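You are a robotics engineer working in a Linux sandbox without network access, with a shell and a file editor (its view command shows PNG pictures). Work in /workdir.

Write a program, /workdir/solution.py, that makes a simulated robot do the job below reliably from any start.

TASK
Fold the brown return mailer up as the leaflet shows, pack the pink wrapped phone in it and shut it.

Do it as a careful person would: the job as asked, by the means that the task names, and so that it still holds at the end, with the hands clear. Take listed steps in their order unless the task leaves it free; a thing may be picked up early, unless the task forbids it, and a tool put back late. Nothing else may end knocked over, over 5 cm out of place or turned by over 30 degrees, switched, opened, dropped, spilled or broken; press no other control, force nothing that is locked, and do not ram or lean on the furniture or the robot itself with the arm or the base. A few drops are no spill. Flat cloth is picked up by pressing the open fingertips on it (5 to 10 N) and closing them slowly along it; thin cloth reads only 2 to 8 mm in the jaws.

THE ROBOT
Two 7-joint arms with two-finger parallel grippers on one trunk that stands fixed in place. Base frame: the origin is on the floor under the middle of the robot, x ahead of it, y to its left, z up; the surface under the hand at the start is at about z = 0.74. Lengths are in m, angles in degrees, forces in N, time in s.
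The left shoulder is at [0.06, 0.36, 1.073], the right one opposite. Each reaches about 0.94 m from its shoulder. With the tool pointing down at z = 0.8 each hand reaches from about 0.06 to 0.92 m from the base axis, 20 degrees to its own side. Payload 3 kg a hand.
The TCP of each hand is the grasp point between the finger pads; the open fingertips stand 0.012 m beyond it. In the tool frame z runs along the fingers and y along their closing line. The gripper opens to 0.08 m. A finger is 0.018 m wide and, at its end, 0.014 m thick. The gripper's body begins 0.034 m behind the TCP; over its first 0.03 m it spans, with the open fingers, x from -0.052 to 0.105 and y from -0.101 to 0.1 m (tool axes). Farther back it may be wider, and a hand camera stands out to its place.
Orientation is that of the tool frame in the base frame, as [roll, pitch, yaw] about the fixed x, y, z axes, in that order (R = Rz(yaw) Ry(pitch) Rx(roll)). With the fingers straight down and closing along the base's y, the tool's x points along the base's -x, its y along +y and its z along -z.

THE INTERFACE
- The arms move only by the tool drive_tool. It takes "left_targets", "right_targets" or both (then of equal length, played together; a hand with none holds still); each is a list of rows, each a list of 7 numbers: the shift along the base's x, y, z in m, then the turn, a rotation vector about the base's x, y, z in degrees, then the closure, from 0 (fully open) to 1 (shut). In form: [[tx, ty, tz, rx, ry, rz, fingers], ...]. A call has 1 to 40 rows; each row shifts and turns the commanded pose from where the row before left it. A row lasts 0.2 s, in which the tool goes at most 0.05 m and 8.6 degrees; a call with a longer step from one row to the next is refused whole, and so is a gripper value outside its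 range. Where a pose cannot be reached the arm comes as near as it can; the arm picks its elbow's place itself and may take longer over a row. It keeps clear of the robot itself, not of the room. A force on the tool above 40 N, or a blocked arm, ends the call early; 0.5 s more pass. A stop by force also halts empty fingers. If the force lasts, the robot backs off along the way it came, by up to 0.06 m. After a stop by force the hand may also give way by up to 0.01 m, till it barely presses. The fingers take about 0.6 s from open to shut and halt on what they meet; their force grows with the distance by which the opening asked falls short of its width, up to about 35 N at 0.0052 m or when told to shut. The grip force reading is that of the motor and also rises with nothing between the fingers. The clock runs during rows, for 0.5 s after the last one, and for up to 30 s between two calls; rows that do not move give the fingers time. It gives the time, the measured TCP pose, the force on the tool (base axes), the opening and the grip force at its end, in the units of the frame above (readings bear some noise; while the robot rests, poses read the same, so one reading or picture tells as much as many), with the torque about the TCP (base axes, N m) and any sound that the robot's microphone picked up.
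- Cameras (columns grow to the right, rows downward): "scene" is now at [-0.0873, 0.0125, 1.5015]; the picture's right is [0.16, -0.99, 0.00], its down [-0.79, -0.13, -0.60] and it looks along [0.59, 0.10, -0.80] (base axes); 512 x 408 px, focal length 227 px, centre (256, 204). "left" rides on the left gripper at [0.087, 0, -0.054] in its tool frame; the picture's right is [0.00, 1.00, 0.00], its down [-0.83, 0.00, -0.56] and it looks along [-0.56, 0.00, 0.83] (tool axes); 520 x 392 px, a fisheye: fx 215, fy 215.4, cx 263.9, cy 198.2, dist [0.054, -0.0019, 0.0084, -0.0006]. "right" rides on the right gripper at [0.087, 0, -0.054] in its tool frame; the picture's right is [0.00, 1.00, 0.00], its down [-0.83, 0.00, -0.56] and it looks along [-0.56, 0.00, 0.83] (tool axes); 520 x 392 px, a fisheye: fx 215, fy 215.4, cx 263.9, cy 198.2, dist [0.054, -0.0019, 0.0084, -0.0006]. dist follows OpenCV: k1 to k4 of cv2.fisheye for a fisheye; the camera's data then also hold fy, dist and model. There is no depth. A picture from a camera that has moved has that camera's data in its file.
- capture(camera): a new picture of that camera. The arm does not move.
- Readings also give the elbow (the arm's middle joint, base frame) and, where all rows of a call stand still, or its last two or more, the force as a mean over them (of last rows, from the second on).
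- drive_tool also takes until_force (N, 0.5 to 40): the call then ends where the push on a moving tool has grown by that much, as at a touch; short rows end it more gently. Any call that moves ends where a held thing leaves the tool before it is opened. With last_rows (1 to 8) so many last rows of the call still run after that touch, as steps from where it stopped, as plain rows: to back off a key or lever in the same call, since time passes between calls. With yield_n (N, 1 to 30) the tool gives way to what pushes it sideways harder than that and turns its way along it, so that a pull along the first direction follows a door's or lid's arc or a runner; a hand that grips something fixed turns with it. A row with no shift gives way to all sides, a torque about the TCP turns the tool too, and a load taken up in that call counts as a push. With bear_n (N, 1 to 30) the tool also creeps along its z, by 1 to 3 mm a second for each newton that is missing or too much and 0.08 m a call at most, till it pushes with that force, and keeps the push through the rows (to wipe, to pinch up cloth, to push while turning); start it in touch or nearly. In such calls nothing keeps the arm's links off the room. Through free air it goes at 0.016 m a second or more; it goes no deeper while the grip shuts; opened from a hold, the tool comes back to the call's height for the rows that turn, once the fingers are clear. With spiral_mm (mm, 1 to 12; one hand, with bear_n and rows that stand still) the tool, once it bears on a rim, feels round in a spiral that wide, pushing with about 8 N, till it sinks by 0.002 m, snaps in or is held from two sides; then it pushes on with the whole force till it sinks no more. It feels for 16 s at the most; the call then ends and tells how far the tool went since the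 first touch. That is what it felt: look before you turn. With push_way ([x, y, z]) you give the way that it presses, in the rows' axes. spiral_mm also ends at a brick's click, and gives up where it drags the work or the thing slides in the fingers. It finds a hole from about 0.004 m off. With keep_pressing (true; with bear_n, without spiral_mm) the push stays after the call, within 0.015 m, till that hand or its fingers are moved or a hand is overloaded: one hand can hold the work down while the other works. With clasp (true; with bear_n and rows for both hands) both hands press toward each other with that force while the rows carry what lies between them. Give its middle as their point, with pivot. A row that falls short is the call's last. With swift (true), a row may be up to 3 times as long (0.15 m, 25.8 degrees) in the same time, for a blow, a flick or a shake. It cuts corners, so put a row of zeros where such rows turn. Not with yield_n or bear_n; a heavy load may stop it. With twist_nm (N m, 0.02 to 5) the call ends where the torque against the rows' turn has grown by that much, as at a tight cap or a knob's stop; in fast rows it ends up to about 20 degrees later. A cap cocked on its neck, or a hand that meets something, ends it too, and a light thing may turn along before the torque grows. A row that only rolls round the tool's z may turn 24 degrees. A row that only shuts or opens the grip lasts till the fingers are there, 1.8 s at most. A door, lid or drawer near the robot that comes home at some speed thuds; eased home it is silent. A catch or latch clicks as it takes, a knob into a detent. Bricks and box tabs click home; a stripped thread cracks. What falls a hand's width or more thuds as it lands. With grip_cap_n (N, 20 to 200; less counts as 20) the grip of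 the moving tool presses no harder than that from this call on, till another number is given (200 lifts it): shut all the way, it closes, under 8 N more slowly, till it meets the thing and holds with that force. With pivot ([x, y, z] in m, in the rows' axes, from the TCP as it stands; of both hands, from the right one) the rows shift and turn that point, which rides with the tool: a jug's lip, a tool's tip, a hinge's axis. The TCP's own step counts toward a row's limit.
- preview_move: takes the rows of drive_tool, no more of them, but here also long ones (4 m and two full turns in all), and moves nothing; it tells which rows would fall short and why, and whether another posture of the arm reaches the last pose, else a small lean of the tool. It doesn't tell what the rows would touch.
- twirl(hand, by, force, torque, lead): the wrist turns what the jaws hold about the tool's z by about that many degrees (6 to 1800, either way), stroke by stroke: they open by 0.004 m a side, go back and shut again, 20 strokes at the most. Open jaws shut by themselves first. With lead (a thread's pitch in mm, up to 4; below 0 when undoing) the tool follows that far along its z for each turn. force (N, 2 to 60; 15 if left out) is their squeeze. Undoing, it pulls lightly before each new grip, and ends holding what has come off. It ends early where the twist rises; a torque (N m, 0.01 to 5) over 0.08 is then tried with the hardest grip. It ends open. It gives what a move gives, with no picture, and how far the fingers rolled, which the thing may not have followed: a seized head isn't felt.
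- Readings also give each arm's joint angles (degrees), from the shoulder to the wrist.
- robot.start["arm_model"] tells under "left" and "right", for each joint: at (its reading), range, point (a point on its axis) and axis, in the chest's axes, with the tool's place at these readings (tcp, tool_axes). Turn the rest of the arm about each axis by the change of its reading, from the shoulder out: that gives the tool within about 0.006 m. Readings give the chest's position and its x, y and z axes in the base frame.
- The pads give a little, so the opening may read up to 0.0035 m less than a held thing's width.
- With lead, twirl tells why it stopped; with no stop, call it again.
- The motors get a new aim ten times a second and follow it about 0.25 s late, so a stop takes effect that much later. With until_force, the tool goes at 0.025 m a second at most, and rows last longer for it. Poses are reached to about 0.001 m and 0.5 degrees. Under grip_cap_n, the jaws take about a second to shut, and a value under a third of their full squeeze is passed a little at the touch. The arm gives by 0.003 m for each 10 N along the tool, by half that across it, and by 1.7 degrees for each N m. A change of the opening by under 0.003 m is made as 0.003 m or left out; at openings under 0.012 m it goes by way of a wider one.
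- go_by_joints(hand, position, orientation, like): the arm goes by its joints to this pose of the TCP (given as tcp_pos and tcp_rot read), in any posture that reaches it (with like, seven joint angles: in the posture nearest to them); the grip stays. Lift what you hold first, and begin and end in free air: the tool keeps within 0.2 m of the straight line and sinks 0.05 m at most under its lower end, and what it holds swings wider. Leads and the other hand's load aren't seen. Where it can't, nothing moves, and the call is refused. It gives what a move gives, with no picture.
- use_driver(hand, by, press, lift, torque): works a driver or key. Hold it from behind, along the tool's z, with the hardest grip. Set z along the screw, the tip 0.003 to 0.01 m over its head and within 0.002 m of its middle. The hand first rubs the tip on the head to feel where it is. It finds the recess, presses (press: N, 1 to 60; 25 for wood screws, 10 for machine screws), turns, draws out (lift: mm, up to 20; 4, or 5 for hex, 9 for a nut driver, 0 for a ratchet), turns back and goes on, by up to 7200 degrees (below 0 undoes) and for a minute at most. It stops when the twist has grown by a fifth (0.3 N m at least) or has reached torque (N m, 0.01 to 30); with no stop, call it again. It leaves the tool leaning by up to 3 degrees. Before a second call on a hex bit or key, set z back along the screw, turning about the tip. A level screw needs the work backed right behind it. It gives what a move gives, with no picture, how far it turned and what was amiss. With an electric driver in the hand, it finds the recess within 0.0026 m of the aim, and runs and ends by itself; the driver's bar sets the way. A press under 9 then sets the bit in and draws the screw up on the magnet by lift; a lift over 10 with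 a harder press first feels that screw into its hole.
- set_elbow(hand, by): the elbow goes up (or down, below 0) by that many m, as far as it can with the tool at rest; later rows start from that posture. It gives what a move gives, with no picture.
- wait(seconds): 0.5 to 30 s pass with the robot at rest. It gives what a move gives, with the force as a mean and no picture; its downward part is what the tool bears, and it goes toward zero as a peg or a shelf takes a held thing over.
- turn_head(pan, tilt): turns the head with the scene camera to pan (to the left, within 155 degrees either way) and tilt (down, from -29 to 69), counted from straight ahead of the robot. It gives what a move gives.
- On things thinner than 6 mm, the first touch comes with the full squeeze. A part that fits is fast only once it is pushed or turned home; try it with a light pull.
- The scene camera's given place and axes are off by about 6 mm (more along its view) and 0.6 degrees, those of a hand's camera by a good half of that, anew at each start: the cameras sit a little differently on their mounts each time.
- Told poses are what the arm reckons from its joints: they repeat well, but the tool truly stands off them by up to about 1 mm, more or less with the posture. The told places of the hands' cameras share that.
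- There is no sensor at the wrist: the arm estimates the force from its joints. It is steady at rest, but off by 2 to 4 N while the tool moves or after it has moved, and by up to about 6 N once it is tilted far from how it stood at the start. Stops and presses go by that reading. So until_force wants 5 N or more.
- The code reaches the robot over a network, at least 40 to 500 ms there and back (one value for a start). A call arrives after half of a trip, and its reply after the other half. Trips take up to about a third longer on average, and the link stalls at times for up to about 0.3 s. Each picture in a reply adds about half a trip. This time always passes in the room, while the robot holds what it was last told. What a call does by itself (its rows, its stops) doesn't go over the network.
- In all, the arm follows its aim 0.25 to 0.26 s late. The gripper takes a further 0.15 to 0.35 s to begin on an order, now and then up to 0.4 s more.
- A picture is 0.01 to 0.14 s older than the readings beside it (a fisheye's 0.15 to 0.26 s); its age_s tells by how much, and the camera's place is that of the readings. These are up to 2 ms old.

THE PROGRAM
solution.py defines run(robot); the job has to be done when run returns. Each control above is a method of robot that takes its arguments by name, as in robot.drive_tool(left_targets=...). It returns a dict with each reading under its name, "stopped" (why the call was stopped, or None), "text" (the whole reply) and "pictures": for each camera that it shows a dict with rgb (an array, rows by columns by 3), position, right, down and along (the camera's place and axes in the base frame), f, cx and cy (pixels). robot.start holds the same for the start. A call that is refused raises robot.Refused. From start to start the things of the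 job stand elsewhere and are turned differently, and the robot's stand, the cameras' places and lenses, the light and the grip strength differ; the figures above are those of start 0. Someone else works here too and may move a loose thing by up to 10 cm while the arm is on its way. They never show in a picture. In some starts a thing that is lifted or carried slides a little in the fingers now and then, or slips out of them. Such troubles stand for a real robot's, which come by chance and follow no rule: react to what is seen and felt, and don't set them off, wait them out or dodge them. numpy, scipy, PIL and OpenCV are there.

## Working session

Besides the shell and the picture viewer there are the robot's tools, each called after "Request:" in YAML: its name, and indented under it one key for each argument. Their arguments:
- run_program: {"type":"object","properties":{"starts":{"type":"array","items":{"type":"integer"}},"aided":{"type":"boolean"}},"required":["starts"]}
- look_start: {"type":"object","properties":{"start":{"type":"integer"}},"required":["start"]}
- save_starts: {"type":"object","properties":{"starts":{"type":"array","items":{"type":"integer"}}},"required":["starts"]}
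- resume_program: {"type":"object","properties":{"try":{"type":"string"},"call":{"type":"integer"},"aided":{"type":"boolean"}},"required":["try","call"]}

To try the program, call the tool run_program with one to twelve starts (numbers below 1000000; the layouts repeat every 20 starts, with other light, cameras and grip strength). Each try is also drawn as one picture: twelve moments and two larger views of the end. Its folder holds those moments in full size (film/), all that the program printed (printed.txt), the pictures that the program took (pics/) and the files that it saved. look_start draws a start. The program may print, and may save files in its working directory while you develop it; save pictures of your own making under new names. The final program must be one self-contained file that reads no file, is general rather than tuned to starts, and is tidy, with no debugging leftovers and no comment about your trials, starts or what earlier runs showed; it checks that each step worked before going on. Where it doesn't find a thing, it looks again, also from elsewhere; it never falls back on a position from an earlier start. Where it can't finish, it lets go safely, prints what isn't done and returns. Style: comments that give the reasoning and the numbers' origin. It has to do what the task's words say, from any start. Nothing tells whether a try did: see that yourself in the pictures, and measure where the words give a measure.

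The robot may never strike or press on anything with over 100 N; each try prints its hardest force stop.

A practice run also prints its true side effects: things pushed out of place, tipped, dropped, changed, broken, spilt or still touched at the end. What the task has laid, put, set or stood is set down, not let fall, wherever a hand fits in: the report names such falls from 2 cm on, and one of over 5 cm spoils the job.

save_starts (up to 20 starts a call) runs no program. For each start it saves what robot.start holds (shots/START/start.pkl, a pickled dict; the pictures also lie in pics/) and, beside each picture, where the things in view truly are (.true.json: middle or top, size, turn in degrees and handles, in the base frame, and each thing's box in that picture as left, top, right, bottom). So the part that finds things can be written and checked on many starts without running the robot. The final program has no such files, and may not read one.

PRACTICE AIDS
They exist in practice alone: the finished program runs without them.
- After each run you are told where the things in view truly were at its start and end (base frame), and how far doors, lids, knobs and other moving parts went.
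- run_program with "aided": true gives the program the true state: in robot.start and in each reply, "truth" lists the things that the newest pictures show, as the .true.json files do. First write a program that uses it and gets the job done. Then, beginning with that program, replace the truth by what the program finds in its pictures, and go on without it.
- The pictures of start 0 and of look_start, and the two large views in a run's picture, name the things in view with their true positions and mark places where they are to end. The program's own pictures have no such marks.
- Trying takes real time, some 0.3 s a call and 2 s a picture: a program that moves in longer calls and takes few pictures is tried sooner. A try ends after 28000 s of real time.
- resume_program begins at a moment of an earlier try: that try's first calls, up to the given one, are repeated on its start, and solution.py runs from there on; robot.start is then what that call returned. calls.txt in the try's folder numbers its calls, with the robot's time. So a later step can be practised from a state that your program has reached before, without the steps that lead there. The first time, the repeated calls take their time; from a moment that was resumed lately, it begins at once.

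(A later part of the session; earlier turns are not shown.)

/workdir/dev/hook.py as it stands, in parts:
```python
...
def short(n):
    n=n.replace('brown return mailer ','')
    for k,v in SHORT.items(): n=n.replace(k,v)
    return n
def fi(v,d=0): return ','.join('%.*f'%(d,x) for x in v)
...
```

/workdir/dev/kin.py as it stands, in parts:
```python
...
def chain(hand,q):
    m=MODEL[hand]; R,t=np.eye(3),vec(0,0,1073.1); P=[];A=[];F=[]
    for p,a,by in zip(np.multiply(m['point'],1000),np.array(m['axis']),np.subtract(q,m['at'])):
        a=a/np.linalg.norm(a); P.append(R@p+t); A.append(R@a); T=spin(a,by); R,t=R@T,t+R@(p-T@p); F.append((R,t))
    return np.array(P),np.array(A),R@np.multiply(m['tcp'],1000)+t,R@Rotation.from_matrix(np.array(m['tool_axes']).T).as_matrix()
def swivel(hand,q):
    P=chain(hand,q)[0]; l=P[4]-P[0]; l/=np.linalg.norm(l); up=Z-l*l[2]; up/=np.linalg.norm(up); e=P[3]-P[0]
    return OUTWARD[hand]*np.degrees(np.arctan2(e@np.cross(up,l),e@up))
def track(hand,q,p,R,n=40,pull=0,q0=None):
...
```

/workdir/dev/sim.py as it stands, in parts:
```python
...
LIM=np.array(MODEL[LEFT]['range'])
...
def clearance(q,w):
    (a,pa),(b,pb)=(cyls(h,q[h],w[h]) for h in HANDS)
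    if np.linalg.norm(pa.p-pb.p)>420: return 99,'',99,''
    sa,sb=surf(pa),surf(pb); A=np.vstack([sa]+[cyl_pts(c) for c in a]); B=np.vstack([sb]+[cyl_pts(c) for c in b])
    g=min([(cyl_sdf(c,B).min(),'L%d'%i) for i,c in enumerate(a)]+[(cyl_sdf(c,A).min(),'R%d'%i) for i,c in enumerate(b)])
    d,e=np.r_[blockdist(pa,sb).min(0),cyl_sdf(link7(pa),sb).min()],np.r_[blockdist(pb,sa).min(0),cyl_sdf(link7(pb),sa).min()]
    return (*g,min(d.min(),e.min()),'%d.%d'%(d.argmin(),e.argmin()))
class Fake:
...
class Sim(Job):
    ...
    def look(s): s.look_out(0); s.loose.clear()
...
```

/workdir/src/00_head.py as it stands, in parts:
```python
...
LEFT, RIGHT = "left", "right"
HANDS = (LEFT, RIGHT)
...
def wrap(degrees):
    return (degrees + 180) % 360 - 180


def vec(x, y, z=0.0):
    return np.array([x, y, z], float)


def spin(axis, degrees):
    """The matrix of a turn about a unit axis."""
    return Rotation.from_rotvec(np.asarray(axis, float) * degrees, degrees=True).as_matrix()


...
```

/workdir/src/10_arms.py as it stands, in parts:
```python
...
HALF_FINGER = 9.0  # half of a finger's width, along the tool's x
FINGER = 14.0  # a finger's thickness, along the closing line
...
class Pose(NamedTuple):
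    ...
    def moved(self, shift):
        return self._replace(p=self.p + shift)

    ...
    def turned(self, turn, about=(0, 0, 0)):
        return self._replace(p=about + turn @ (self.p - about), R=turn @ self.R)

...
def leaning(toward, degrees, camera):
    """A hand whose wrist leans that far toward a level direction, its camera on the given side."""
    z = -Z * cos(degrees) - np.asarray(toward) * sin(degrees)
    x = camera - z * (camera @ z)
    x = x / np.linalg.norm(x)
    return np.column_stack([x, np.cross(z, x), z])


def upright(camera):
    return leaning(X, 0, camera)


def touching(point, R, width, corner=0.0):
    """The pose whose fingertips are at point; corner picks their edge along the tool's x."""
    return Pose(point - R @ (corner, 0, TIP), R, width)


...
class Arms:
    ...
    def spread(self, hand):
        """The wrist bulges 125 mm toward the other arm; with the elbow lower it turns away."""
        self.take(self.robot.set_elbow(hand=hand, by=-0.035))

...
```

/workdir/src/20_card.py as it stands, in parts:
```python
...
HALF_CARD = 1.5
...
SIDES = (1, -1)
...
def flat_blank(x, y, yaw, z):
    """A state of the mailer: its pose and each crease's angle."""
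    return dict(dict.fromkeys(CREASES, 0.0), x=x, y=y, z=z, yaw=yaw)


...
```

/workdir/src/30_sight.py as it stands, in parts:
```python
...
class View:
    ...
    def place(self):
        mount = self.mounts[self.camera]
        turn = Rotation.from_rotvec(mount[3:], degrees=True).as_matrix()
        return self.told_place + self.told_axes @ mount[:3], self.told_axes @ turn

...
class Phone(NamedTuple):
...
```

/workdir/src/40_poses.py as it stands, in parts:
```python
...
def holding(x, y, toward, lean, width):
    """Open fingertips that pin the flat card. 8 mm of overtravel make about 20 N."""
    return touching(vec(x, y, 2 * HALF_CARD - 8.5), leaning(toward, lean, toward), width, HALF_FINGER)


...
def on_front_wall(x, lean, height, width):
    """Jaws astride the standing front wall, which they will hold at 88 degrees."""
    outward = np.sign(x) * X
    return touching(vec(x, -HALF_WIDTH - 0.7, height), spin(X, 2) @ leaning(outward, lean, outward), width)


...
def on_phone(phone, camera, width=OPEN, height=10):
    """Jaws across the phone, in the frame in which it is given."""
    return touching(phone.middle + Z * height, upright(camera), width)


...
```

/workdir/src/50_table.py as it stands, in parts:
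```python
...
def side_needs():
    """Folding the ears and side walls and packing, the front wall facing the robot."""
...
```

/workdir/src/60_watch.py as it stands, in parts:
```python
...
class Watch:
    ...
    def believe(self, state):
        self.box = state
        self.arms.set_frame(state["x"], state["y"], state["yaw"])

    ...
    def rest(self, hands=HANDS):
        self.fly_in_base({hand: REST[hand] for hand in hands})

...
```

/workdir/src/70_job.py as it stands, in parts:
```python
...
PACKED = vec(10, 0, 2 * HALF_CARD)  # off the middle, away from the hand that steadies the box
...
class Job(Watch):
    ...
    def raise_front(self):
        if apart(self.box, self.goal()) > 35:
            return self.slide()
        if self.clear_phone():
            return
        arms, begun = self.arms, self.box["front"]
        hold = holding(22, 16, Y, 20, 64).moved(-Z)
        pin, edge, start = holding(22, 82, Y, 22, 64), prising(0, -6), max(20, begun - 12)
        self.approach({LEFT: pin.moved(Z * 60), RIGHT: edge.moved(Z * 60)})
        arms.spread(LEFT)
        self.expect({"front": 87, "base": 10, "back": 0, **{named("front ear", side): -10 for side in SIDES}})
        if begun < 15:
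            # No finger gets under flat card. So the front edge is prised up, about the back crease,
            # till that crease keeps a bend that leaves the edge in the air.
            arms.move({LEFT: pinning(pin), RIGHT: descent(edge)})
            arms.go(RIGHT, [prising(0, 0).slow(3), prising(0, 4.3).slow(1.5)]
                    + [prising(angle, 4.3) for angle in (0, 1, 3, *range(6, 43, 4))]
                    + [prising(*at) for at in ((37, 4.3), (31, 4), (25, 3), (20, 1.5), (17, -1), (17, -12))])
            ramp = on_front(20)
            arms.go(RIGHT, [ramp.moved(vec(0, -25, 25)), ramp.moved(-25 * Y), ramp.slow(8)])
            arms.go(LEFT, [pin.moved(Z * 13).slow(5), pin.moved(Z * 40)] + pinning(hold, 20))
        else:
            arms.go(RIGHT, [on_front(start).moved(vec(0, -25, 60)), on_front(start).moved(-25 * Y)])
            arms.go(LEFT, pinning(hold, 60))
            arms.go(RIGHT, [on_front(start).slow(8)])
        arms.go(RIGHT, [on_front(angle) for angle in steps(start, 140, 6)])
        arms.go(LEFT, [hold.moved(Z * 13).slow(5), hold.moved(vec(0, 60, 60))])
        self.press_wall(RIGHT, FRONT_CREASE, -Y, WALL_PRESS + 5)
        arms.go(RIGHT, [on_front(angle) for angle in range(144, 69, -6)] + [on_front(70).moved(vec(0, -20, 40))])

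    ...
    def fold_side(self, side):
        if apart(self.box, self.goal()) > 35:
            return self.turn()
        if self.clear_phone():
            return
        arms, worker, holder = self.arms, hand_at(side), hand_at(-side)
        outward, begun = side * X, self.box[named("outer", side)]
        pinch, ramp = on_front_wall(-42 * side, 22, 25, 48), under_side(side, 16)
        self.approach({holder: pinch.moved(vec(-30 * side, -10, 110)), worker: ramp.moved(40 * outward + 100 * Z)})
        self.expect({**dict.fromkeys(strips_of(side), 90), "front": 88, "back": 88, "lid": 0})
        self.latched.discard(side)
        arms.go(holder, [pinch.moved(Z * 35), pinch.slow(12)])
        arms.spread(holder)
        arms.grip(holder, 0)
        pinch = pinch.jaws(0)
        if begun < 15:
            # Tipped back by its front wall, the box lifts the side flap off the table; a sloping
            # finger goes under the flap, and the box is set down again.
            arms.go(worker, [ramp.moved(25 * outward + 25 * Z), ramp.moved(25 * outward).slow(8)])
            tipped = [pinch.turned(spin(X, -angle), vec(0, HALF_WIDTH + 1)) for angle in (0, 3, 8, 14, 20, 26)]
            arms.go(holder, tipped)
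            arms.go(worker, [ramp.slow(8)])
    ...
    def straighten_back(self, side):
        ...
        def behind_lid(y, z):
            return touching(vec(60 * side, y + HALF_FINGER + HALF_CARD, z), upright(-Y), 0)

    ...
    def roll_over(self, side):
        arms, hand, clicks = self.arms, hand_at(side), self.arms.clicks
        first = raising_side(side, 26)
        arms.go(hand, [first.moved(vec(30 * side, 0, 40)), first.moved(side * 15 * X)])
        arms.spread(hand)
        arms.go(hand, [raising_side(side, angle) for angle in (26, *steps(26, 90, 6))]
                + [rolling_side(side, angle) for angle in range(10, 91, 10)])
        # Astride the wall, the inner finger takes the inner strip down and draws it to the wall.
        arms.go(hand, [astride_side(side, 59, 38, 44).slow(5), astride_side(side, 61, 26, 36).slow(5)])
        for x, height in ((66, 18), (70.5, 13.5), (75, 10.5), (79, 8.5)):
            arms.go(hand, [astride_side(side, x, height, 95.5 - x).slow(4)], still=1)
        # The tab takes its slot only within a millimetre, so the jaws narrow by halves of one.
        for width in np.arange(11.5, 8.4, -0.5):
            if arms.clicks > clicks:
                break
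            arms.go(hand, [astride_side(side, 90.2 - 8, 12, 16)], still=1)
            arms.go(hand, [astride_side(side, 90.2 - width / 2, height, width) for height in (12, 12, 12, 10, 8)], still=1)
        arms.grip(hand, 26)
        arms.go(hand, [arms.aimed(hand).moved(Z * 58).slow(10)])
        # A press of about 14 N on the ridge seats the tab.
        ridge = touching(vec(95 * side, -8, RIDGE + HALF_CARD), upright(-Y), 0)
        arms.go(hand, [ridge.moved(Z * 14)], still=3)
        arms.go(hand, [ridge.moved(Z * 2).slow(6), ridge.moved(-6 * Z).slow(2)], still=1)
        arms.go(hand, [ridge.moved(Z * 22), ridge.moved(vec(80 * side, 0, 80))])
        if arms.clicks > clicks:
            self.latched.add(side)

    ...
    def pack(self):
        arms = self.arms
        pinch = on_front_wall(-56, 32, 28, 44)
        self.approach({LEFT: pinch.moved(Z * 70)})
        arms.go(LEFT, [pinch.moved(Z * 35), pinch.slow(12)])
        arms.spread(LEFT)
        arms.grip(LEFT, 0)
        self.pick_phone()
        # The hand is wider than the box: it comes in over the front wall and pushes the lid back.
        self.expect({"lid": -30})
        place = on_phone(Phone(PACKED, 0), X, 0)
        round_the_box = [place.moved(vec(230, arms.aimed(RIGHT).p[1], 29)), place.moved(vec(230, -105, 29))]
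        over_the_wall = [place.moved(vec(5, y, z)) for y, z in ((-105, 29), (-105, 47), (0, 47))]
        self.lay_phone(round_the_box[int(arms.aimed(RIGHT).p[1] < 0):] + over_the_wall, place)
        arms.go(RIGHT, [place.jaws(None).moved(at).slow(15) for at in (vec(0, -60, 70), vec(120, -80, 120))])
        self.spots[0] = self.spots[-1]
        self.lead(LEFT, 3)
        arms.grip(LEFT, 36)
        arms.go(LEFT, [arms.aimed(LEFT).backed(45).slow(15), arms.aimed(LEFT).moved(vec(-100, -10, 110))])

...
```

```bash
cd /workdir; python3 tmp/lg.py 097 0 30 -q | cut -c1-330
```

```text
0 star 478 l:-160,12,221 F1,0,0 w80 q140,17,-128,148,36,46,-105 r:160,18,220 F-0,0,-1 w80 q-19,-0,52,138,17,36,-71  Rtop=84 Ltop=88 Rout=89 Lout=89 Rinn=95 Linn=91 Rbear=89 Lbear=89 Lfear=89 | 462,90,-91 taken
1 go_b 484 l:-159,12,221 F2,-1,-0 w80 q-11,-12,24,149,25,42,-97 r:160,18,220 F0,-1,-1 w80 q-19,-0,52,138,17,36,-71  | 462,90,-91
2 go_b 485 r:160,18,220 F0,-0,-1 w80 q-19,-0,52,138,17,36,-71  | 462,90,-91
3 driv 488 l:-62,-53,109 F1,1,1 w44 q6,4,22,154,80,26,-139 r:160,18,220 F-0,-0,-0 w80 q-19,0,52,138,17,36,-71  fwall=89 bwall=89 Rfear=89 | 462,90,-91
7 driv 490 l:-63,-53,38 F2,1,2 w44 q6,19,21,148,94,21,-158 r:160,18,220 F0,-0,-0 w80 q-19,-0,52,138,17,36,-71  | 462,90,-91
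8 set_ 491 l:-63,-53,39 F2,1,2 w44 q-31,33,57,148,84,2,-157 r:160,18,220 F1,-0,-0 w80 q-19,-0,52,138,17,36,-71  | 462,90,-91
9 driv 493 l:-63,-53,39 F2,2,2 w3 q-31,33,57,148,84,2,-157 r:160,19,220 F1,-0,-0 w80 q-19,-0,52,138,17,36,-71  | 461,90,-91
10 driv 497 l:-63,-53,39 F1,-1,1 w3 q-31,33,57,148,84,2,-157 r:273,209,97 F0,0,-0 w80 q-6,35,23,109,-20,40,29  | 461,90,-91
12 driv 499 l:-63,-53,39 F2,-0,1 w3 q-31,33,57,148,84,2,-157 r:272,210,23 F1,-0,-1 w80 q-2,44,19,106,-23,34,31  | 461,90,-91
13 driv 501 r:272,210,23 F1,-1,1 w55 q-2,44,19,106,-24,34,31  | 461,90,-91
14 driv 502 l:-63,-53,39 F2,-1,1 w3 q-31,33,57,148,84,2,-157 r:272,209,54 F1,0,-2 w55 q-4,40,20,107,-22,36,30  | 461,90,-91
15 driv 511 l:-63,-53,39 F2,-1,-0 w3 q-31,33,57,148,84,2,-157 r:15,-104,54 F1,0,-0 w55 q12,35,40,128,-44,32,-3  | 461,90,-91
16 driv 512 l:-63,-53,39 F2,-1,1 w3 q-31,33,57,148,84,2,-156 r:15,-55,73 F1,-1,-0 w55 q8,36,42,123,-42,37,-9  | 461,90,-91 right hand out of reach, approached as far as the arm can: row 4 (row 4: the arm would meet the other arm; short by 0.003 m and 0.0 degrees)
17 driv 514 l:-63,-53,39 F2,-1,1 w17 q-31,33,57,148,84,2,-157 r:14,-55,73 F1,-1,-0 w55 q8,36,42,123,-42,36,-9  | 461,90,-91
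18 driv 517 l:-92,-54,220 F1,-0,1 w17 q-33,-30,52,158,71,58,-124 r:14,-55,72 F1,0,-1 w55 q8,36,42,123,-42,36,-9  | 461,90,-91
19 driv 518 l:-92,-54,221 F1,-1,1 w17 q-33,-30,52,158,71,58,-125 r:14,-55,72 F1,0,0 w69 q8,36,42,123,-42,36,-9  | 461,90,-91
20 driv 521 l:-92,-54,221 F0,-1,1 w17 q-33,-30,52,158,71,58,-125 r:16,-55,220 F1,1,-1 w69 q-8,19,61,123,-22,50,-22  | 461,90,-91
21 set_ 522 l:-92,-54,220 F-0,-1,-1 w17 q-1,-20,21,159,59,44,-118 r:14,-55,220 F0,1,-0 w69 q-7,19,61,123,-22,50,-22  | 461,90,-91 left hand out of reach, approached as far as the arm can: row 1
22 set_ 523 l:-92,-54,221 F0,-1,-2 w17 q-1,-20,21,159,59,44,-118 r:14,-56,220 F0,1,-0 w69 q0,16,53,124,-17,48,-26  | 461,90,-91 right hand out of reach, approached as far as the arm can: row 1
23 driv 526 l:-160,21,220 F1,0,0 w80 q-13,-10,25,148,25,42,-97 r:160,25,221 F0,0,-1 w80 q-22,1,55,138,15,36,-70  | 461,90,-91
27 go_b 528 l:-160,21,220 F2,0,0 w80 q-13,-10,25,148,25,42,-97 r:160,25,220 F-0,1,-0 w80 q-22,1,55,138,15,36,-70  | 461,90,-91
28 driv 530 l:-63,-54,109 F1,-1,0 w44 q5,4,23,154,80,26,-139 r:160,25,220 F-0,-0,-0 w80 q-22,1,55,138,15,36,-70  | 461,90,-91
```

View /workdir/runs/097_start17/film.png

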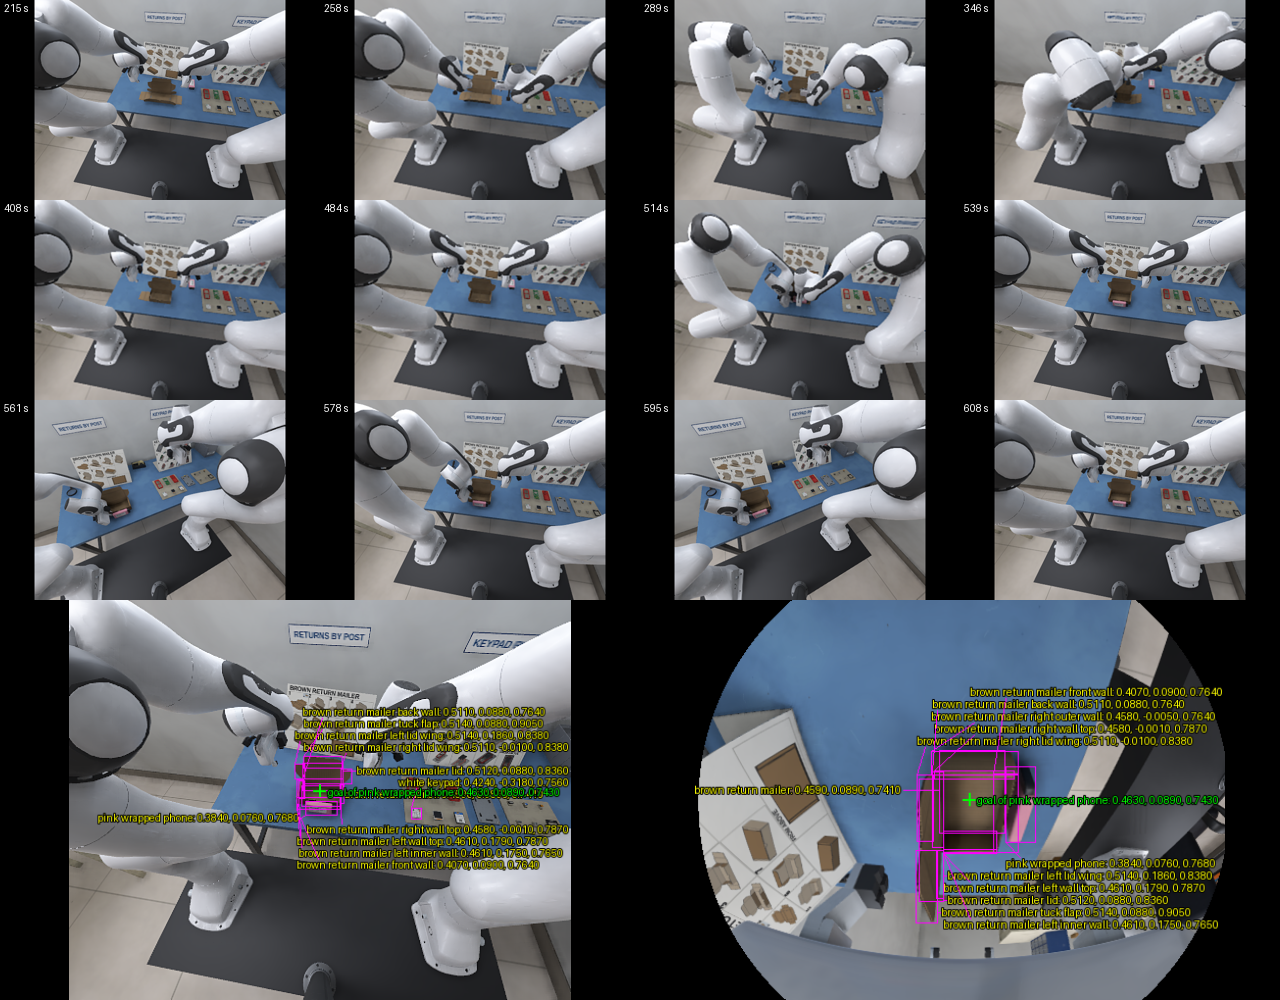

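```bash
cd /workdir; cat dev/kin.py dev/sim.py dev/sim2.py
```

```text
import pickle
MODEL=pickle.load(open('/workdir/shots/17/start.pkl','rb'))['arm_model']
LIM=np.array(MODEL[LEFT]['range'])
def chain(hand,q):
    m=MODEL[hand]; R,t=np.eye(3),vec(0,0,1073.1); P=[];A=[];F=[]
    for p,a,by in zip(np.multiply(m['point'],1000),np.array(m['axis']),np.subtract(q,m['at'])):
        a=a/np.linalg.norm(a); P.append(R@p+t); A.append(R@a); T=spin(a,by); R,t=R@T,t+R@(p-T@p); F.append((R,t))
    return np.array(P),np.array(A),R@np.multiply(m['tcp'],1000)+t,R@Rotation.from_matrix(np.array(m['tool_axes']).T).as_matrix()
def swivel(hand,q):
    P=chain(hand,q)[0]; l=P[4]-P[0]; l/=np.linalg.norm(l); up=Z-l*l[2]; up/=np.linalg.norm(up); e=P[3]-P[0]
    return OUTWARD[hand]*np.degrees(np.arctan2(e@np.cross(up,l),e@up))
def track(hand,q,p,R,n=40,pull=0,q0=None):
    q=np.array(q,float); _,_,p0,R0=chain(hand,q); rv=Rotation.from_matrix(R@R0.T).as_rotvec()
    for s in list(np.linspace(0,1,n+1)[1:])+[1,1]:
        P,A,pc,Rc=chain(hand,q); J=np.vstack([np.cross(A,pc-P).T/1000,A.T])
        e=np.r_[(p0+(p-p0)*s-pc)/1000,Rotation.from_matrix(Rotation.from_rotvec(rv*s).as_matrix()@R0@Rc.T).as_rotvec()]
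        free=np.ones(7,bool); dq=np.zeros(7)
        for _ in range(3):
            Jf=J[:,free]; dq[free]=np.degrees(Jf.T@np.linalg.solve(Jf@Jf.T+1e-4*np.eye(6),e-J[:,~free]@np.radians(dq[~free])))
            c=np.clip(q+dq,LIM[:,0]+1,LIM[:,1]-1); over=(np.abs(c-q-dq)>1e-9)&free
            if not over.any(): break
            dq[over]=(c-q)[over]; free&=~over
        q=np.clip(q+dq*min(1,20/np.abs(dq).max().clip(1e-9)),LIM[:,0]+1,LIM[:,1]-1)
    return q
# offline kinematic rehearsal of the job
exec(open('/workdir/dev/off.py').read()); exec(open('/workdir/dev/kin.py').read())
import inspect
LIM=np.array(MODEL[LEFT]['range'])
def cyls(hand,q,w):
    P,A,p,R=chain(hand,q); f=(P[3]-P[4]); f/=np.linalg.norm(f); n=-OUTWARD[hand]*np.sign(MODEL[hand]['axis'][5][1])*A[5]; z=R[:,2]; W=P[4]; F=P[6]
    f=-A[4]*np.sign(-A[4]@f)
    return [(W-50*n,W+122*n,46),(W+85*n,W+50*n+190*f,36),(W+190*f,W+384*f,58),(F+50*z,F-82*z,44),(W,F,42),(P[3]-75*A[3],P[3]+75*A[3],60)],Pose(p,R,w)
def cyl_sdf(c,pts,rnd=12):
    a,b,r=c; L=np.linalg.norm(b-a); u=(b-a)/L; d=pts-(a+b)/2; ax=d@u; D=np.column_stack([np.abs(ax)-L/2,np.linalg.norm(d-ax[:,None]*u,axis=1)-r])+rnd
    return np.linalg.norm(np.maximum(D,0),axis=1)+np.minimum(D.max(1),0)-rnd
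_an=np.radians(np.arange(0,360,20))
def cyl_pts(c):
    a,b,r=c; u=(b-a)/np.linalg.norm(b-a); v=np.cross(u,[.3,.5,.8]); v/=np.linalg.norm(v); ring=np.outer(np.cos(_an),v)+np.outer(np.sin(_an),np.cross(u,v))
    return np.vstack([a+(r-12)*ring,b+(r-12)*ring,a+r/3*ring,b+r/3*ring]+[p+r*ring for p in np.linspace(a+12*u,b-12*u,8)])
def blockdist(pose,pts):
    l=((pts-pose.p)@pose.R)[:,None]; B=np.delete(hand_blocks(pose.w),3,0); D=np.maximum(B[:,0]-l,l-B[:,1]); return np.linalg.norm(np.maximum(D,0),axis=2)+np.minimum(D.max(2),0)
def link7(p): return (p.p-100*p.R[:,2],p.p-158*p.R[:,2],44)
def surf(pose): return np.vstack([np.vstack([block_points(*b,14) for b in np.delete(hand_blocks(pose.w),3,0)])@pose.R.T+pose.p,cyl_pts(link7(pose))])
def clearance(q,w):
    (a,pa),(b,pb)=(cyls(h,q[h],w[h]) for h in HANDS)
    if np.linalg.norm(pa.p-pb.p)>420: return 99,'',99,''
    sa,sb=surf(pa),surf(pb); A=np.vstack([sa]+[cyl_pts(c) for c in a]); B=np.vstack([sb]+[cyl_pts(c) for c in b])
    g=min([(cyl_sdf(c,B).min(),'L%d'%i) for i,c in enumerate(a)]+[(cyl_sdf(c,A).min(),'R%d'%i) for i,c in enumerate(b)])
    d,e=np.r_[blockdist(pa,sb).min(0),cyl_sdf(link7(pa),sb).min()],np.r_[blockdist(pb,sa).min(0),cyl_sdf(link7(pb),sa).min()]
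    return (*g,min(d.min(),e.min()),'%d.%d'%(d.argmin(),e.argmin()))
class Fake:
    class Refused(Exception): pass
    def __init__(s,q=None):
        s.q={h:np.array(MODEL[h]['at'],float) for h in HANDS}; s.w={h:80. for h in HANDS}; s.t=0; s.rec=[]; s.short={}
        s.start=dict(s.reply(),arm_model=MODEL)
    def reply(s):
        d=dict(t=s.t,stopped=None,text='click')
        for h in HANDS:
            _,_,p,R=chain(h,s.q[h]); d.update({h+'_tcp_pos':list(p/1000),h+'_tcp_rot':list(Rotation.from_matrix(R).as_euler('xyz',degrees=True)),h+'_gripper_width':s.w[h]/1000,h+'_ft_force':np.zeros(3),h+'_joint angles':list(s.q[h])})
        return d
    def where(s):
        f=sys._getframe(2); out=[]
        while f:
            if f.f_code.co_qualname.startswith(('Job.','Watch.')) and f.f_code.co_name not in('until','run','<lambda>','fly','fly_in_base'): out.append('%s:%d'%(f.f_code.co_name,f.f_lineno))
            f=f.f_back
        return '<'.join(out[:2])
    def drive_tool(s,**kw):
        rows={h:kw[h+'_targets'] for h in HANDS if h+'_targets' in kw}; n=len(next(iter(rows.values()))); wh=s.where(); aim={h:chain(h,s.q[h])[2:] for h in rows}
        for i in range(n):
            for h in rows:
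                r=rows[h][i]; p,R=aim[h]; aim[h]=p+np.multiply(r[:3],1000),Rotation.from_rotvec(r[3:6],degrees=True).as_matrix()@R
                if any(r[:6]):
                    s.q[h]=track(h,s.q[h],*aim[h],n=2); _,_,p,R=chain(h,s.q[h]); e=max(np.linalg.norm(p-aim[h][0]),2*np.degrees(Rotation.from_matrix(R@aim[h][1].T).magnitude()))
                    if e>1.5: s.short[wh,h]=max(e,s.short.get((wh,h),0))
                s.w[h]=80*(1-r[6])
            if i%2==0 or i==n-1: s.rec.append((wh,{h:s.q[h].copy() for h in HANDS},dict(s.w)))
        s.t+=.2*n+.8; return s.reply()
    def go_by_joints(s,hand,position,orientation,like):
        a,b=s.q[hand],np.array(like); p=chain(hand,a)[2]; dev=max(np.linalg.norm(chain(hand,a+(b-a)*k)[2]-p) for k in(.25,.5,.75,1))
        s.devs=getattr(s,'devs',[])+['%s%d/%d(%s)'%(hand[0],a[2],dev,s.where())]*int(dev>40); s.q[hand]=b; s.t+=2; return s.reply()
    def set_elbow(s,hand,by):
        q=s.q[hand]; P,_,p,R=chain(hand,q); sw=swivel(hand,q); sw0=sw; z=P[3][2]+1000*by
        for _ in range(30):
            sw+=3*np.sign(sw0)*-np.sign(by)
            if by>0 and abs(sw)<5: break
            def res(q): _,_,pc,Rc=chain(hand,q); return np.r_[pc-p,200*(Rc-R).ravel(),3*wrap(swivel(hand,q)-sw)]
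            o=least_squares(res,q,bounds=(LIM+[.5,-.5]).T,max_nfev=20)
            if o.cost>1: break
            q=o.x
            if by<0 and chain(hand,q)[0][3][2]<z: break
        s.devs=getattr(s,'devs',[])+['%s:sw%d>%d'%(hand[0],sw0,sw)]*int(by<0); s.q[hand]=q; s.t+=2; return s.reply()
    def wait(s,seconds): s.t+=seconds; return s.reply()
class Open:
    def best_spot(s,needs,liked): return liked
class Sim(Job):
    def __init__(s,robot,spots,phone):
        super().__init__(robot); s.given=spots; s.phone=phone; s.table=Open()
    def capture(s,cameras=0): return []
    def plan(s):
        s.spots=[(n,o) for n,o in zip((wall_needs(),side_needs(),lid_needs()),s.given)]; s.believe(flat_blank(*s.given[0][:2],0,740)); s.rest(); s.look()
    def look(s): s.look_out(0); s.loose.clear()
    def approach(s,targets,elbow_in=None):
        for h in HANDS: s.arms.set_posture(h,ELBOW_IN if h==elbow_in else ELBOW_OUT)
        s.fly(targets)
    def clear_phone(s,way=()): return False
    def check_phone_held(s): pass
    def raise_front(s): super().raise_front(); s.believe(dict(s.box,y=s.box['y']+22))
    def raise_back(s): super().raise_back(); s.believe(dict(s.box,y=s.box['y']-28))
    def pack(s): super().pack(); s.phone=Phone(s.arms.origin,0)
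def find_phone(views,floor): return JOB.phone
def rehearse(spots,phone=Phone(vec(630,-180),210),show=True,qlim=6,clim=15,hlim=3):
    global JOB
    r=Fake(); JOB=Sim(r,[vec(*o) for o in spots],phone)
    try: JOB.run()
    except Snag as e: print('SNAG',JOB.undone,e)
    worst={}
    for wh,q,w in r.rec:
        d=worst.setdefault(wh,{})
        for h in HANDS:
            m=np.minimum(q[h]-LIM[:,0],LIM[:,1]-q[h]); j=m.argmin()
            if m[j]<min(qlim,d.get(h,(99,))[0]): d[h]=(m[j],'%s q%d=%.0f'%(h[0],j+1,q[h][j]))
            if (wh,h) in r.short: d['s'+h]=(0,'SHORT %s %.0f'%(h[0],r.short[wh,h]))
        c,k,hh,hk=clearance(q,w)
        if c<min(clim,d.get('c',(99,))[0]): d['c']=(c,'gap %.0f %s'%(c,k))
        if hh<min(hlim,d.get('h',(99,))[0]): d['h']=(hh,'hh %.0f %s'%(hh,hk))
    last=None
    for wh,d in worst.items():
        t='; '.join(v[1] for v in d.values())
        if d and show and t!=last: print(' ',wh,t)
        last=t
    return r
if __name__=='__main__':
    for a in sys.argv[2:]: exec(a)
    for sp in eval(sys.argv[1]):
        print(sp); r=rehearse(sp); print('t%.0f'%r.t,*r.devs)
# per-step posture study: records each step's poses in the box frame from its approach on
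__name__='x'
exec(open('/workdir/dev/sim.py').read())
class Rec(Fake):
    def __init__(s):
        s.P={h:(vec(500,300*OUTWARD[h],1040),upright(-X)) for h in HANDS}; s.w={h:80. for h in HANDS}; s.t=0; s.segs=[]; s.on=False; s.start=dict(s.reply(),arm_model=MODEL)
    def reply(s):
        d=dict(t=s.t,stopped=None,text='click')
        for h in HANDS: d.update({h+'_tcp_pos':list(s.P[h][0]/1000),h+'_tcp_rot':list(Rotation.from_matrix(s.P[h][1]).as_euler('xyz',degrees=True)),h+'_gripper_width':s.w[h]/1000,h+'_ft_force':np.zeros(3),h+'_joint angles':[0,0,ARM_ROLL,0,0,0,0]})
        return d
    def drive_tool(s,**kw):
        rows={h:kw[h+'_targets'] for h in HANDS if h+'_targets' in kw}; wh=s.where()
        for i in range(len(next(iter(rows.values())))):
            for h in rows:
                r=rows[h][i]; p,R=s.P[h]; s.P[h]=p+np.multiply(r[:3],1000),Rotation.from_rotvec(r[3:6],degrees=True).as_matrix()@R; s.w[h]=80*(1-r[6])
            if s.on: s.segs[-1][1].append((wh,dict(s.P),dict(s.w)))
        return s.reply()
class Sim2(Sim):
    def look(s): s.robot.on=False; super().look()
    def approach(s,t):
        s.fly({h:p.at_least(TRAVEL) for h,p in t.items()}); r=s.robot; r.segs.append((sys._getframe(1).f_code.co_name,[('start',dict(r.P),dict(r.w))])); r.on=True; s.fly(t)
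def record(spots,phone=Phone(vec(630,-180),210)):
    global JOB
    r=Rec(); JOB=Sim2(r,[vec(*o) for o in spots],phone); JOB.run(); return r.segs
def solve(hand,p,R,sw):
    a=p-SHOULDERS[hand]; inward=-OUTWARD[hand]*np.degrees(np.arctan2(a[1],a[0])); best=None
    def res(q):
        _,_,pc,Rc=chain(hand,q); return np.r_[pc-p,200*(Rc-R).ravel(),3*(q[2]-sw)]
    for g in ([inward-sw,0,sw,140,0,40,0],[inward-sw,0,sw,140,0,40,-120],[inward-sw,0,sw,140,80,40,-120],[inward-sw,0,sw,140,-80,40,60]):
        o=least_squares(res,g,bounds=LIM.T,max_nfev=40)
        sc=(o.cost>1,np.abs(o.x[[0,2,4]]-[inward-sw,sw,0]).sum())
        if best is None or sc<best[0]: best=sc,o.x
    return None if best[0][0] else best[1]
def flow(hand,seg,sw):
    q=solve(hand,*seg[0][1][hand],sw)
    if q is None: return None
    Q=[]; err=0; last=None
    for wh,P,w in seg:
        p,R=P[hand]
        if last is None or np.abs(p-last[0]).max()>1e-6 or np.abs(R-last[1]).max()>1e-6:
            q=track(hand,q,p,R,n=1); _,_,pc,Rc=chain(hand,q); err=max(err,np.linalg.norm(pc-p),2*np.degrees(Rotation.from_matrix(Rc@R.T).magnitude()))
        last=p,R; Q.append(q)
    Q=np.array(Q); M=np.minimum(Q-LIM[:,0],LIM[:,1]-Q).min(0); M[3]*=2
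    return Q,('%d@%.0f'%(M.argmin()+1,M.min()) if M.min()<20 else 'ok')+('!%.0f'%err if err>2 else '')
def gaps(seg,QL,QR):
    g=h=(99,'')
    for i in range(0,len(seg),3):
        c=clearance({LEFT:QL[i],RIGHT:QR[i]},seg[i][2]); g=min(g,(c[0],c[1]+' '+seg[i][0].split('<')[0])); h=min(h,(c[2],c[3]+' '+seg[i][0].split('<')[0]))
    return g,h
def study(spots,names,sws=(-20,0,20,40,60,80),pairs=None):
    for name,seg in record(spots):
        if not any(name.startswith(n) for n in names): continue
        F={h:{sw:flow(h,seg,sw) for sw in sws} for h in HANDS}
        print(name,'L',*[F[LEFT][s] and F[LEFT][s][1] for s in sws],'| R',*[F[RIGHT][s] and F[RIGHT][s][1] for s in sws],end=' | gap ')
        for a,b in pairs or zip(sws,sws):
            if F[LEFT][a] and F[RIGHT][b]: g,h=gaps(seg,F[LEFT][a][0],F[RIGHT][b][0]); print('%.0f%s'%(g[0],g[1][:2]),end=' ')
            else: print('-',end=' ')
        print('hh %.0f %s'%h,flush=True)
```

```bash
cd /workdir; export OMP_NUM_THREADS=1; cat > tmp/g1.py <<'P'
__name__='x'
exec(open('/workdir/dev/sim.py').read())
for run in sys.argv[2:]:
  for l in open(glob.glob('/workdir/runs/'+run+'*')[0]+'/log.jsonl'):
    e=json.loads(l)
    if 'left_joint angles' not in e or e['call']=='capture': continue
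    c=clearance({h:np.array(e[h+'_joint angles']) for h in HANDS},{h:1000*e[h+'_gripper_width'] for h in HANDS})
    if c[0]<float(sys.argv[1]): print(run,e['n'],'%.0f %s hh %.0f %s'%c,'sw',fi([swivel(h,e[h+'_joint angles']) for h in HANDS]),end=' | ')
P
python3 tmp/g1.py 25 095 096 097; echo
cat > tmp/g2.py <<'P'
__name__='x'
exec(open('/workdir/dev/sim2.py').read())
def solve_sw(hand,p,R,sw,q0):
    def res(q): _,_,pc,Rc=chain(hand,q); return np.r_[pc-p,200*(Rc-R).ravel(),3*wrap(swivel(hand,q)-sw)]
    o=least_squares(res,q0,bounds=LIM.T,max_nfev=60); return o.x if o.cost<1 else None
for org in (vec(461,90,740),vec(500,30,740),vec(430,130,740)):
  B=lambda p:p.turned(spin(Z,-90)).moved(org)
  print(org)
  for x,lean,hh in((-56,32,28),(-58,36,32)):
    L=B(on_front_wall(x,lean,hh,3)); place=on_phone(Phone(PACKED,0),X,55)
    path=[B(place.moved(vec(5,y,z))) for y,z in((-105,29),(-105,47),(-55,47),(0,47),(0,0),(-60,70))]
    for swr in (-20,10,30):
      qr=solve_sw(RIGHT,path[0].p,path[0].R,swr,[12,35,40,128,-44,32,-3]); QR=[]
      for p in path: qr=track(RIGHT,qr,p.p,p.R,n=4); QR.append(qr)
      out=[]
      for sw in (-50,-30,-10,10,30,50,70):
        ql=solve_sw(LEFT,L.p,L.R,sw,[6,19,21,148,94,21,-158])
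        if ql is None: out.append('%d:-'%sw); continue
        g=min(clearance({LEFT:ql,RIGHT:q},{LEFT:3,RIGHT:55})[:2] for q in QR); out.append('%d:%.0f%s'%(sw,*g))
      print(x,lean,'swr',swr,*out)
P
python3 tmp/g2.py
```

```text
095 17 20 L3 hh 20 8.1 sw 24,6 | 095 23 11 L3 hh 10 2.2 sw 21,25 | 095 46 22 R4 hh 16 1.2 sw 4,-2 | 096 58 5 L0 hh 64 8.0 sw -28,11 | 096 62 14 L3 hh 7 2.0 sw -28,25 | 096 63 10 L3 hh 6 2.0 sw -28,26 | 096 64 12 L3 hh 5 2.0 sw -28,26 | 096 65 15 L3 hh 6 2.0 sw -28,26 | 096 66 17 L3 hh 6 2.0 sw -28,25 | 096 67 19 L3 hh 6 2.0 sw -28,25 | 096 68 19 L3 hh 6 2.0 sw -28,25 | 096 69 21 L3 hh 7 2.0 sw -28,25 | 096 70 21 L3 hh 6 2.0 sw -28,25 | 096 71 22 L3 hh 7 2.0 sw -28,25 | 096 72 22 L3 hh 8 2.0 sw -28,25 | 096 73 21 L3 hh 6 2.0 sw -28,25 | 096 74 21 L3 hh 7 2.0 sw -28,25 | 096 75 21 L3 hh 7 2.0 sw -28,25 | 096 76 21 L3 hh 6 2.0 sw -28,25 | 096 77 20 L3 hh 6 2.0 sw -28,25 | 096 78 21 L3 hh 7 2.0 sw -28,25 | 096 79 20 L3 hh 5 2.0 sw -28,25 | 096 80 22 L0 hh 14 2.0 sw -28,23 | 096 81 22 L0 hh 14 2.1 sw -28,23 | 096 82 22 L3 hh 9 2.1 sw -28,23 | 096 108 12 R3 hh 6 0.2 sw -28,23 | 096 109 2 L0 hh 7 0.2 sw -25,23 | 096 110 4 L0 hh 7 0.2 sw -21,23 | 096 111 2 L0 hh 6 0.2 sw -21,23 | 096 112 3 L0 hh 6 0.2 sw -20,23 | 096 113 4 L0 hh 6 0.2 sw -20,23 | 096 114 2 L0 hh 7 0.2 sw -20,23 | 096 115 4 L0 hh 6 0.2 sw -20,23 | 096 116 5 L0 hh 7 0.2 sw -20,23 | 096 117 3 L0 hh 6 0.2 sw -20,23 | 096 118 6 L0 hh 6 0.2 sw -20,23 | 096 119 3 L0 hh 6 0.2 sw -20,23 | 096 120 5 L0 hh 6 0.2 sw -20,23 | 096 121 4 L0 hh 5 0.2 sw -20,23 | 096 122 4 L0 hh 5 0.2 sw -20,23 | 096 123 24 R3 hh 13 0.2 sw -18,23 | 096 124 25 R3 hh 14 1.2 sw -18,23 | 096 125 22 R3 hh 8 0.2 sw -19,23 | 097 15 24 R3 hh 17 2.2 sw 28,22 | 097 16 14 R3 hh 10 2.2 sw 28,24 | 097 17 14 R3 hh 10 2.2 sw 28,24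 | 
[461.  90. 740.]
-56 32 swr -20 -50:-57L2 -30:-24L0 -10:-23L0 10:-23L0 30:-23L0 50:-21R0 70:-
-56 32 swr 10 -50:-4R3 -30:3L0 -10:6R3 10:8R3 30:10R3 50:20L3 70:-
-56 32 swr 30 -50:-4R3 -30:3L0 -10:6R3 10:8R3 30:10R3 50:20L3 70:-
-58 36 swr -20 -50:-55L2 -30:-9R0 -10:-6L0 10:-6R0 30:-7R0 50:4L0 70:-11R0
-58 36 swr 10 -50:18R3 -30:23R3 -10:26R3 10:27L3 30:27L3 50:27L3 70:27L3
-58 36 swr 30 -50:18R3 -30:23R3 -10:26R3 10:27L3 30:27L3 50:27L3 70:27L3
[500.  30. 740.]
-56 32 swr -20 -50:-54L2 -30:-43L0 -10:-41L0 10:-40L0 30:-44L0 50:-27R0 70:-
-56 32 swr 10 -50:-8L0 -30:-6L0 -10:-1L0 10:1L0 30:-6L0 50:20L3 70:-
-56 32 swr 30 -50:-8L0 -30:-6L0 -10:-1L0 10:1L0 30:-6L0 50:20L3 70:-
-58 36 swr -20 -50:-51L2 -30:-27L0 -10:-24L0 10:-23L0 30:-24L0 50:-5R0 70:-23L0
-58 36 swr 10 -50:10R3 -30:15R3 -10:21L0 10:23R3 30:22L0 50:27L3 70:27L3
-58 36 swr 30 -50:10R3 -30:15R3 -10:21L0 10:23R3 30:22L0 50:27L3 70:27L3
[430. 130. 740.]
-56 32 swr -20 -50:-54R2 -30:-11L0 -10:-11L0 10:-12L0 30:-13L0 50:-13L0 70:-
-56 32 swr 10 -50:2L0 -30:6R3 -10:10R3 10:14R3 30:17R3 50:19R3 70:-
-56 32 swr 30 -50:2L0 -30:6R3 -10:10R3 10:14R3 30:17R3 50:19R3 70:-
-58 36 swr -20 -50:-56R2 -30:5R0 -10:5R0 10:5R0 30:3R0 50:15L0 70:2R0
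-58 36 swr 10 -50:11L2 -30:26R3 -10:27L3 10:27L3 30:27L3 50:27L3 70:27L3
-58 36 swr 30 -50:21R3 -30:26R3 -10:27L3 10:27L3 30:27L3 50:27L3 70:27L3
```

```bash
cd /workdir; export OMP_NUM_THREADS=1; cat > tmp/ed.py <<'P'
def sub(f,a,b,n=1):
    import glob
    f=glob.glob('/workdir/src/%s*'%f)[0] if not '/' in f else f
    s=open(f).read(); assert s.count(a)>=1,(f,a)
    if n==1: assert s.count(a)==1,(f,a,s.count(a))
    open(f,'w').write(s.replace(a,b))
P
python3 - <<'P'
exec(open('tmp/ed.py').read())
sub('70','pinch = on_front_wall(-56, 32, 28, 44)','pinch = on_front_wall(-58, 36, 31, 44)')
sub('70','on_front_wall(-42 * side, 22, 25, 48)','on_front_wall(-52 * side, 30, 27, 48)')
sub('50','on_front_wall(-42 * side, 22, 25, 48)','on_front_wall(-52 * side, 30, 27, 48)')
sub('70','hold = holding(22, 16, Y, 20, 64).moved(-Z)','hold = holding(22, 16, Y, 24, 64).moved(-Z)')
sub('70','holding(22, 82, Y, 22, 64), prising','holding(22, 82, Y, 24, 64).moved(1.5 * Z), prising')
P
sed -i 's/qlim=6,clim=15/qlim=4,clim=20/' dev/sim.py
time python3 dev/sim.py "[[(460,110),(465,90),(420,90)],[(450,110),(490,40),(430,90)]]"
```

```text
[(460, 110), (465, 90), (420, 90)]
SNAG roll the side walls over a hand cannot reach its place
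  look_out:1196 SHORT r 108; r q6=-32
  raise_front:1541 gap 18 L3
  raise_front:1542 gap 15 L3
  raise_back:1567 r q7=118
  raise_back:1571 r q7=117; gap 17 R3
  press_wall:1552<raise_back:1573 r q7=115
  fold_ears:1609 SHORT l 3
  fold_side:1635 SHORT r 87; r q6=-32
  fold_side:1636 r q6=-32
  straighten_back:1653<fold_side:1641 gap -4 L0
t372 l:sw9>27 r79/55(raise_back:1564) r-93/54(fold_ears:1588) l-76/89(fold_side:1623) l:sw8>29 r:sw6>24 r:sw19>37 l:sw2>23
[(450, 110), (490, 40), (430, 90)]
  raise_front:1541 gap 18 L3
  raise_front:1542 gap 15 L3
  raise_back:1567 r q7=118
  raise_back:1571 r q7=118; gap 17 R3
  press_wall:1552<raise_back:1573 r q7=115
  lay_phone:1477<pack:1703 gap 18 R3
  pack:1704 gap 17 R3
  close:1761 gap 18 R3; hh 2 1.2
  close:1767 gap 18 R3
t543 l:sw9>27 r81/61(raise_back:1564) l-79/60(fold_side:1623) l:sw11>32 r:sw5>23 r:sw16>34 l:sw1>25 l:sw10>31
real	0m18.529s
user	0m18.170s
sys	0m0.041s
```

```bash
cd /workdir; export OMP_NUM_THREADS=1; python3 - <<'P'
exec(open('tmp/ed.py').read())
sub('70',"return touching(vec(60 * side, y + HALF_FINGER + HALF_CARD, z), upright(-Y), 0)","return touching(vec(60 * side, y + FINGER + HALF_CARD, z), leaning(side * X, 10, side * X), 0)")
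sub('70','pinch, ramp = on_front_wall(-52 * side, 30, 27, 48)','pinch, ramp = on_front_wall(-PX * side, PL, 27, 48)')
sub('70','        arms.spread(holder)\n','        if SP: arms.spread(holder)\n')
P
cat > tmp/g3.py <<'P'
__name__='x'
exec(open('/workdir/dev/sim.py').read())
class S3(Sim):
    def run(s):
        s.spots=[(side_needs(),s.given[0])]; s.believe(dict(flat_blank(*s.given[0][:2],-90,740),front=80,back=80)); s.rest(); s.look()
        for side in SIDES: s.fold_side(side); s.look()
def one(sp):
    global JOB
    r=Fake(); JOB=S3(r,[vec(*sp)],None); snag=''
    try: JOB.run()
    except Snag as e: snag='SNAG'
    half=[i for i,x in enumerate(r.rec) if x[0].startswith('approach') or x[0].startswith('fold_side')]
    out=[]
    rec=[x for x in r.rec if 'fold_side' in x[0]]
    for side in SIDES:
        rr=[x for x in rec if (chain(LEFT,x[1][LEFT])[2][1]-sp[1]<150)==(side>0)]
        g=min((*clearance(q,w)[:2],wh[:4]) for wh,q,w in rr[::2]) if rr else (0,'','')
        out.append('%.0f%s%s'%g)
    m=min((np.minimum(q[h]-LIM[:,0],LIM[:,1]-q[h]).min(),h[0]+str(np.minimum(q[h]-LIM[:,0],LIM[:,1]-q[h]).argmin()+1)) for wh,q,w in rec for h in HANDS)
    return '%s %s lim%.0f%s sh%.0f%s'%(*out,*m,max(list(r.short.values())+[0]),snag)
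for PX,PL in eval(sys.argv[1]):
  for SP in eval(sys.argv[2]):
    print(PX,PL,SP,*[one(sp)+' |' for sp in ((465,90),(490,40),(440,100),(520,90))],flush=True)
P
(python3 tmp/g3.py "[(42,22),(56,22)]" "(0,1)" > tmp/o1 &  python3 tmp/g3.py "[(56,26),(52,30)]" "(0,1)" > tmp/o2; wait); cat tmp/o1 tmp/o2
```

```text
42 22 0 7L0stra 113R3roll lim14l4 sh0 | 11R3roll 95R0fold lim21l4 sh0 | 7L0stra 113R3roll lim10l4 sh0 | 11R3roll 113R3roll lim23l4 sh0 |
42 22 1 11R3roll 113R3roll lim14l4 sh0 | 11R3roll 95R0fold lim21l4 sh0 | 17L0roll 170R0fold lim1l6 sh114SNAG | 11R3roll 113R3roll lim23l4 sh0 |
56 22 0 19L0stra 119R0fold lim13l4 sh0 | 23R3roll 96R0fold lim20l4 sh0 | 22L0stra 116R0fold lim9l4 sh0 | 23R3roll 126R3roll lim22l4 sh0 |
56 22 1 23R3roll 119R0fold lim13l4 sh0 | 24L3roll 127R3roll lim20l4 sh0 | 23R3roll 116R0fold lim9l4 sh0 | 23R3roll 126R3roll lim22l4 sh0 |
56 26 0 29R3roll 86R0fold lim13l4 sh0 | 29R3roll 77R0fold lim20l4 sh0 | 29R3roll 72R0fold lim9l4 sh0 | 29R3roll 132R0fold lim22l4 sh0 |
56 26 1 29R3roll 120R0fold lim13l4 sh0 | 29R3roll 103R0fold lim20l4 sh0 | 29L3roll 136R0fold lim1r6 sh96SNAG | 29R3roll 132R3roll lim22l4 sh0 |
52 30 0 30R3roll 81R0fold lim13l4 sh0 | 30R3roll 81R0fold lim20l4 sh0 | 30R3roll 84R0fold lim9l4 sh0 | 30R3roll 113R0fold lim22l4 sh0 |
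52 30 1 31L3roll 144R0fold lim1r6 sh108SNAG | 30R3roll 89R0fold lim20l4 sh0 | 31L3roll 138R0fold lim1r6 sh69 | 30R3roll 113R0fold lim22l4 sh0 |
```

```bash
cd /workdir; export OMP_NUM_THREADS=1; python3 - <<'P'
exec(open('tmp/ed.py').read())
sub('70','        if SP: arms.spread(holder)\n','')
sub('70','        arms.spread(hand)\n','        if SP: arms.spread(hand)\n')
P
(python3 tmp/g3.py "[(56,26)]" "(0,1)" > tmp/o1 &  python3 tmp/g3.py "[(57,30)]" "(0,1)" > tmp/o2; wait); cat tmp/o1 tmp/o2
```

```text
56 26 0 -14L0roll 60L0roll lim13l4 sh0 | -15L0roll 61R0roll lim20l4 sh0 | -8R0roll 47R0roll lim9l4 sh0 | 8R0roll 93L0roll lim22l4 sh0 |
56 26 1 29R3roll 86R0fold lim13l4 sh0 | 29R3roll 77R0fold lim20l4 sh0 | 29R3roll 72R0fold lim9l4 sh0 | 29R3roll 132R0fold lim22l4 sh0 |
57 30 0 18L0roll 74R0roll lim13l4 sh0 | 18L0roll 82R0roll lim20l4 sh0 | 31L0roll 78R0roll lim9l4 sh0 | -2R0roll 81L0roll lim22l4 sh0 |
57 30 1 35R3roll 86R0fold lim13l4 sh0 | 35R3roll 86R0fold lim20l4 sh0 | 35R3roll 89R0fold lim9l4 sh0 | 35R3roll 114R0fold lim22l4 sh0 |
```

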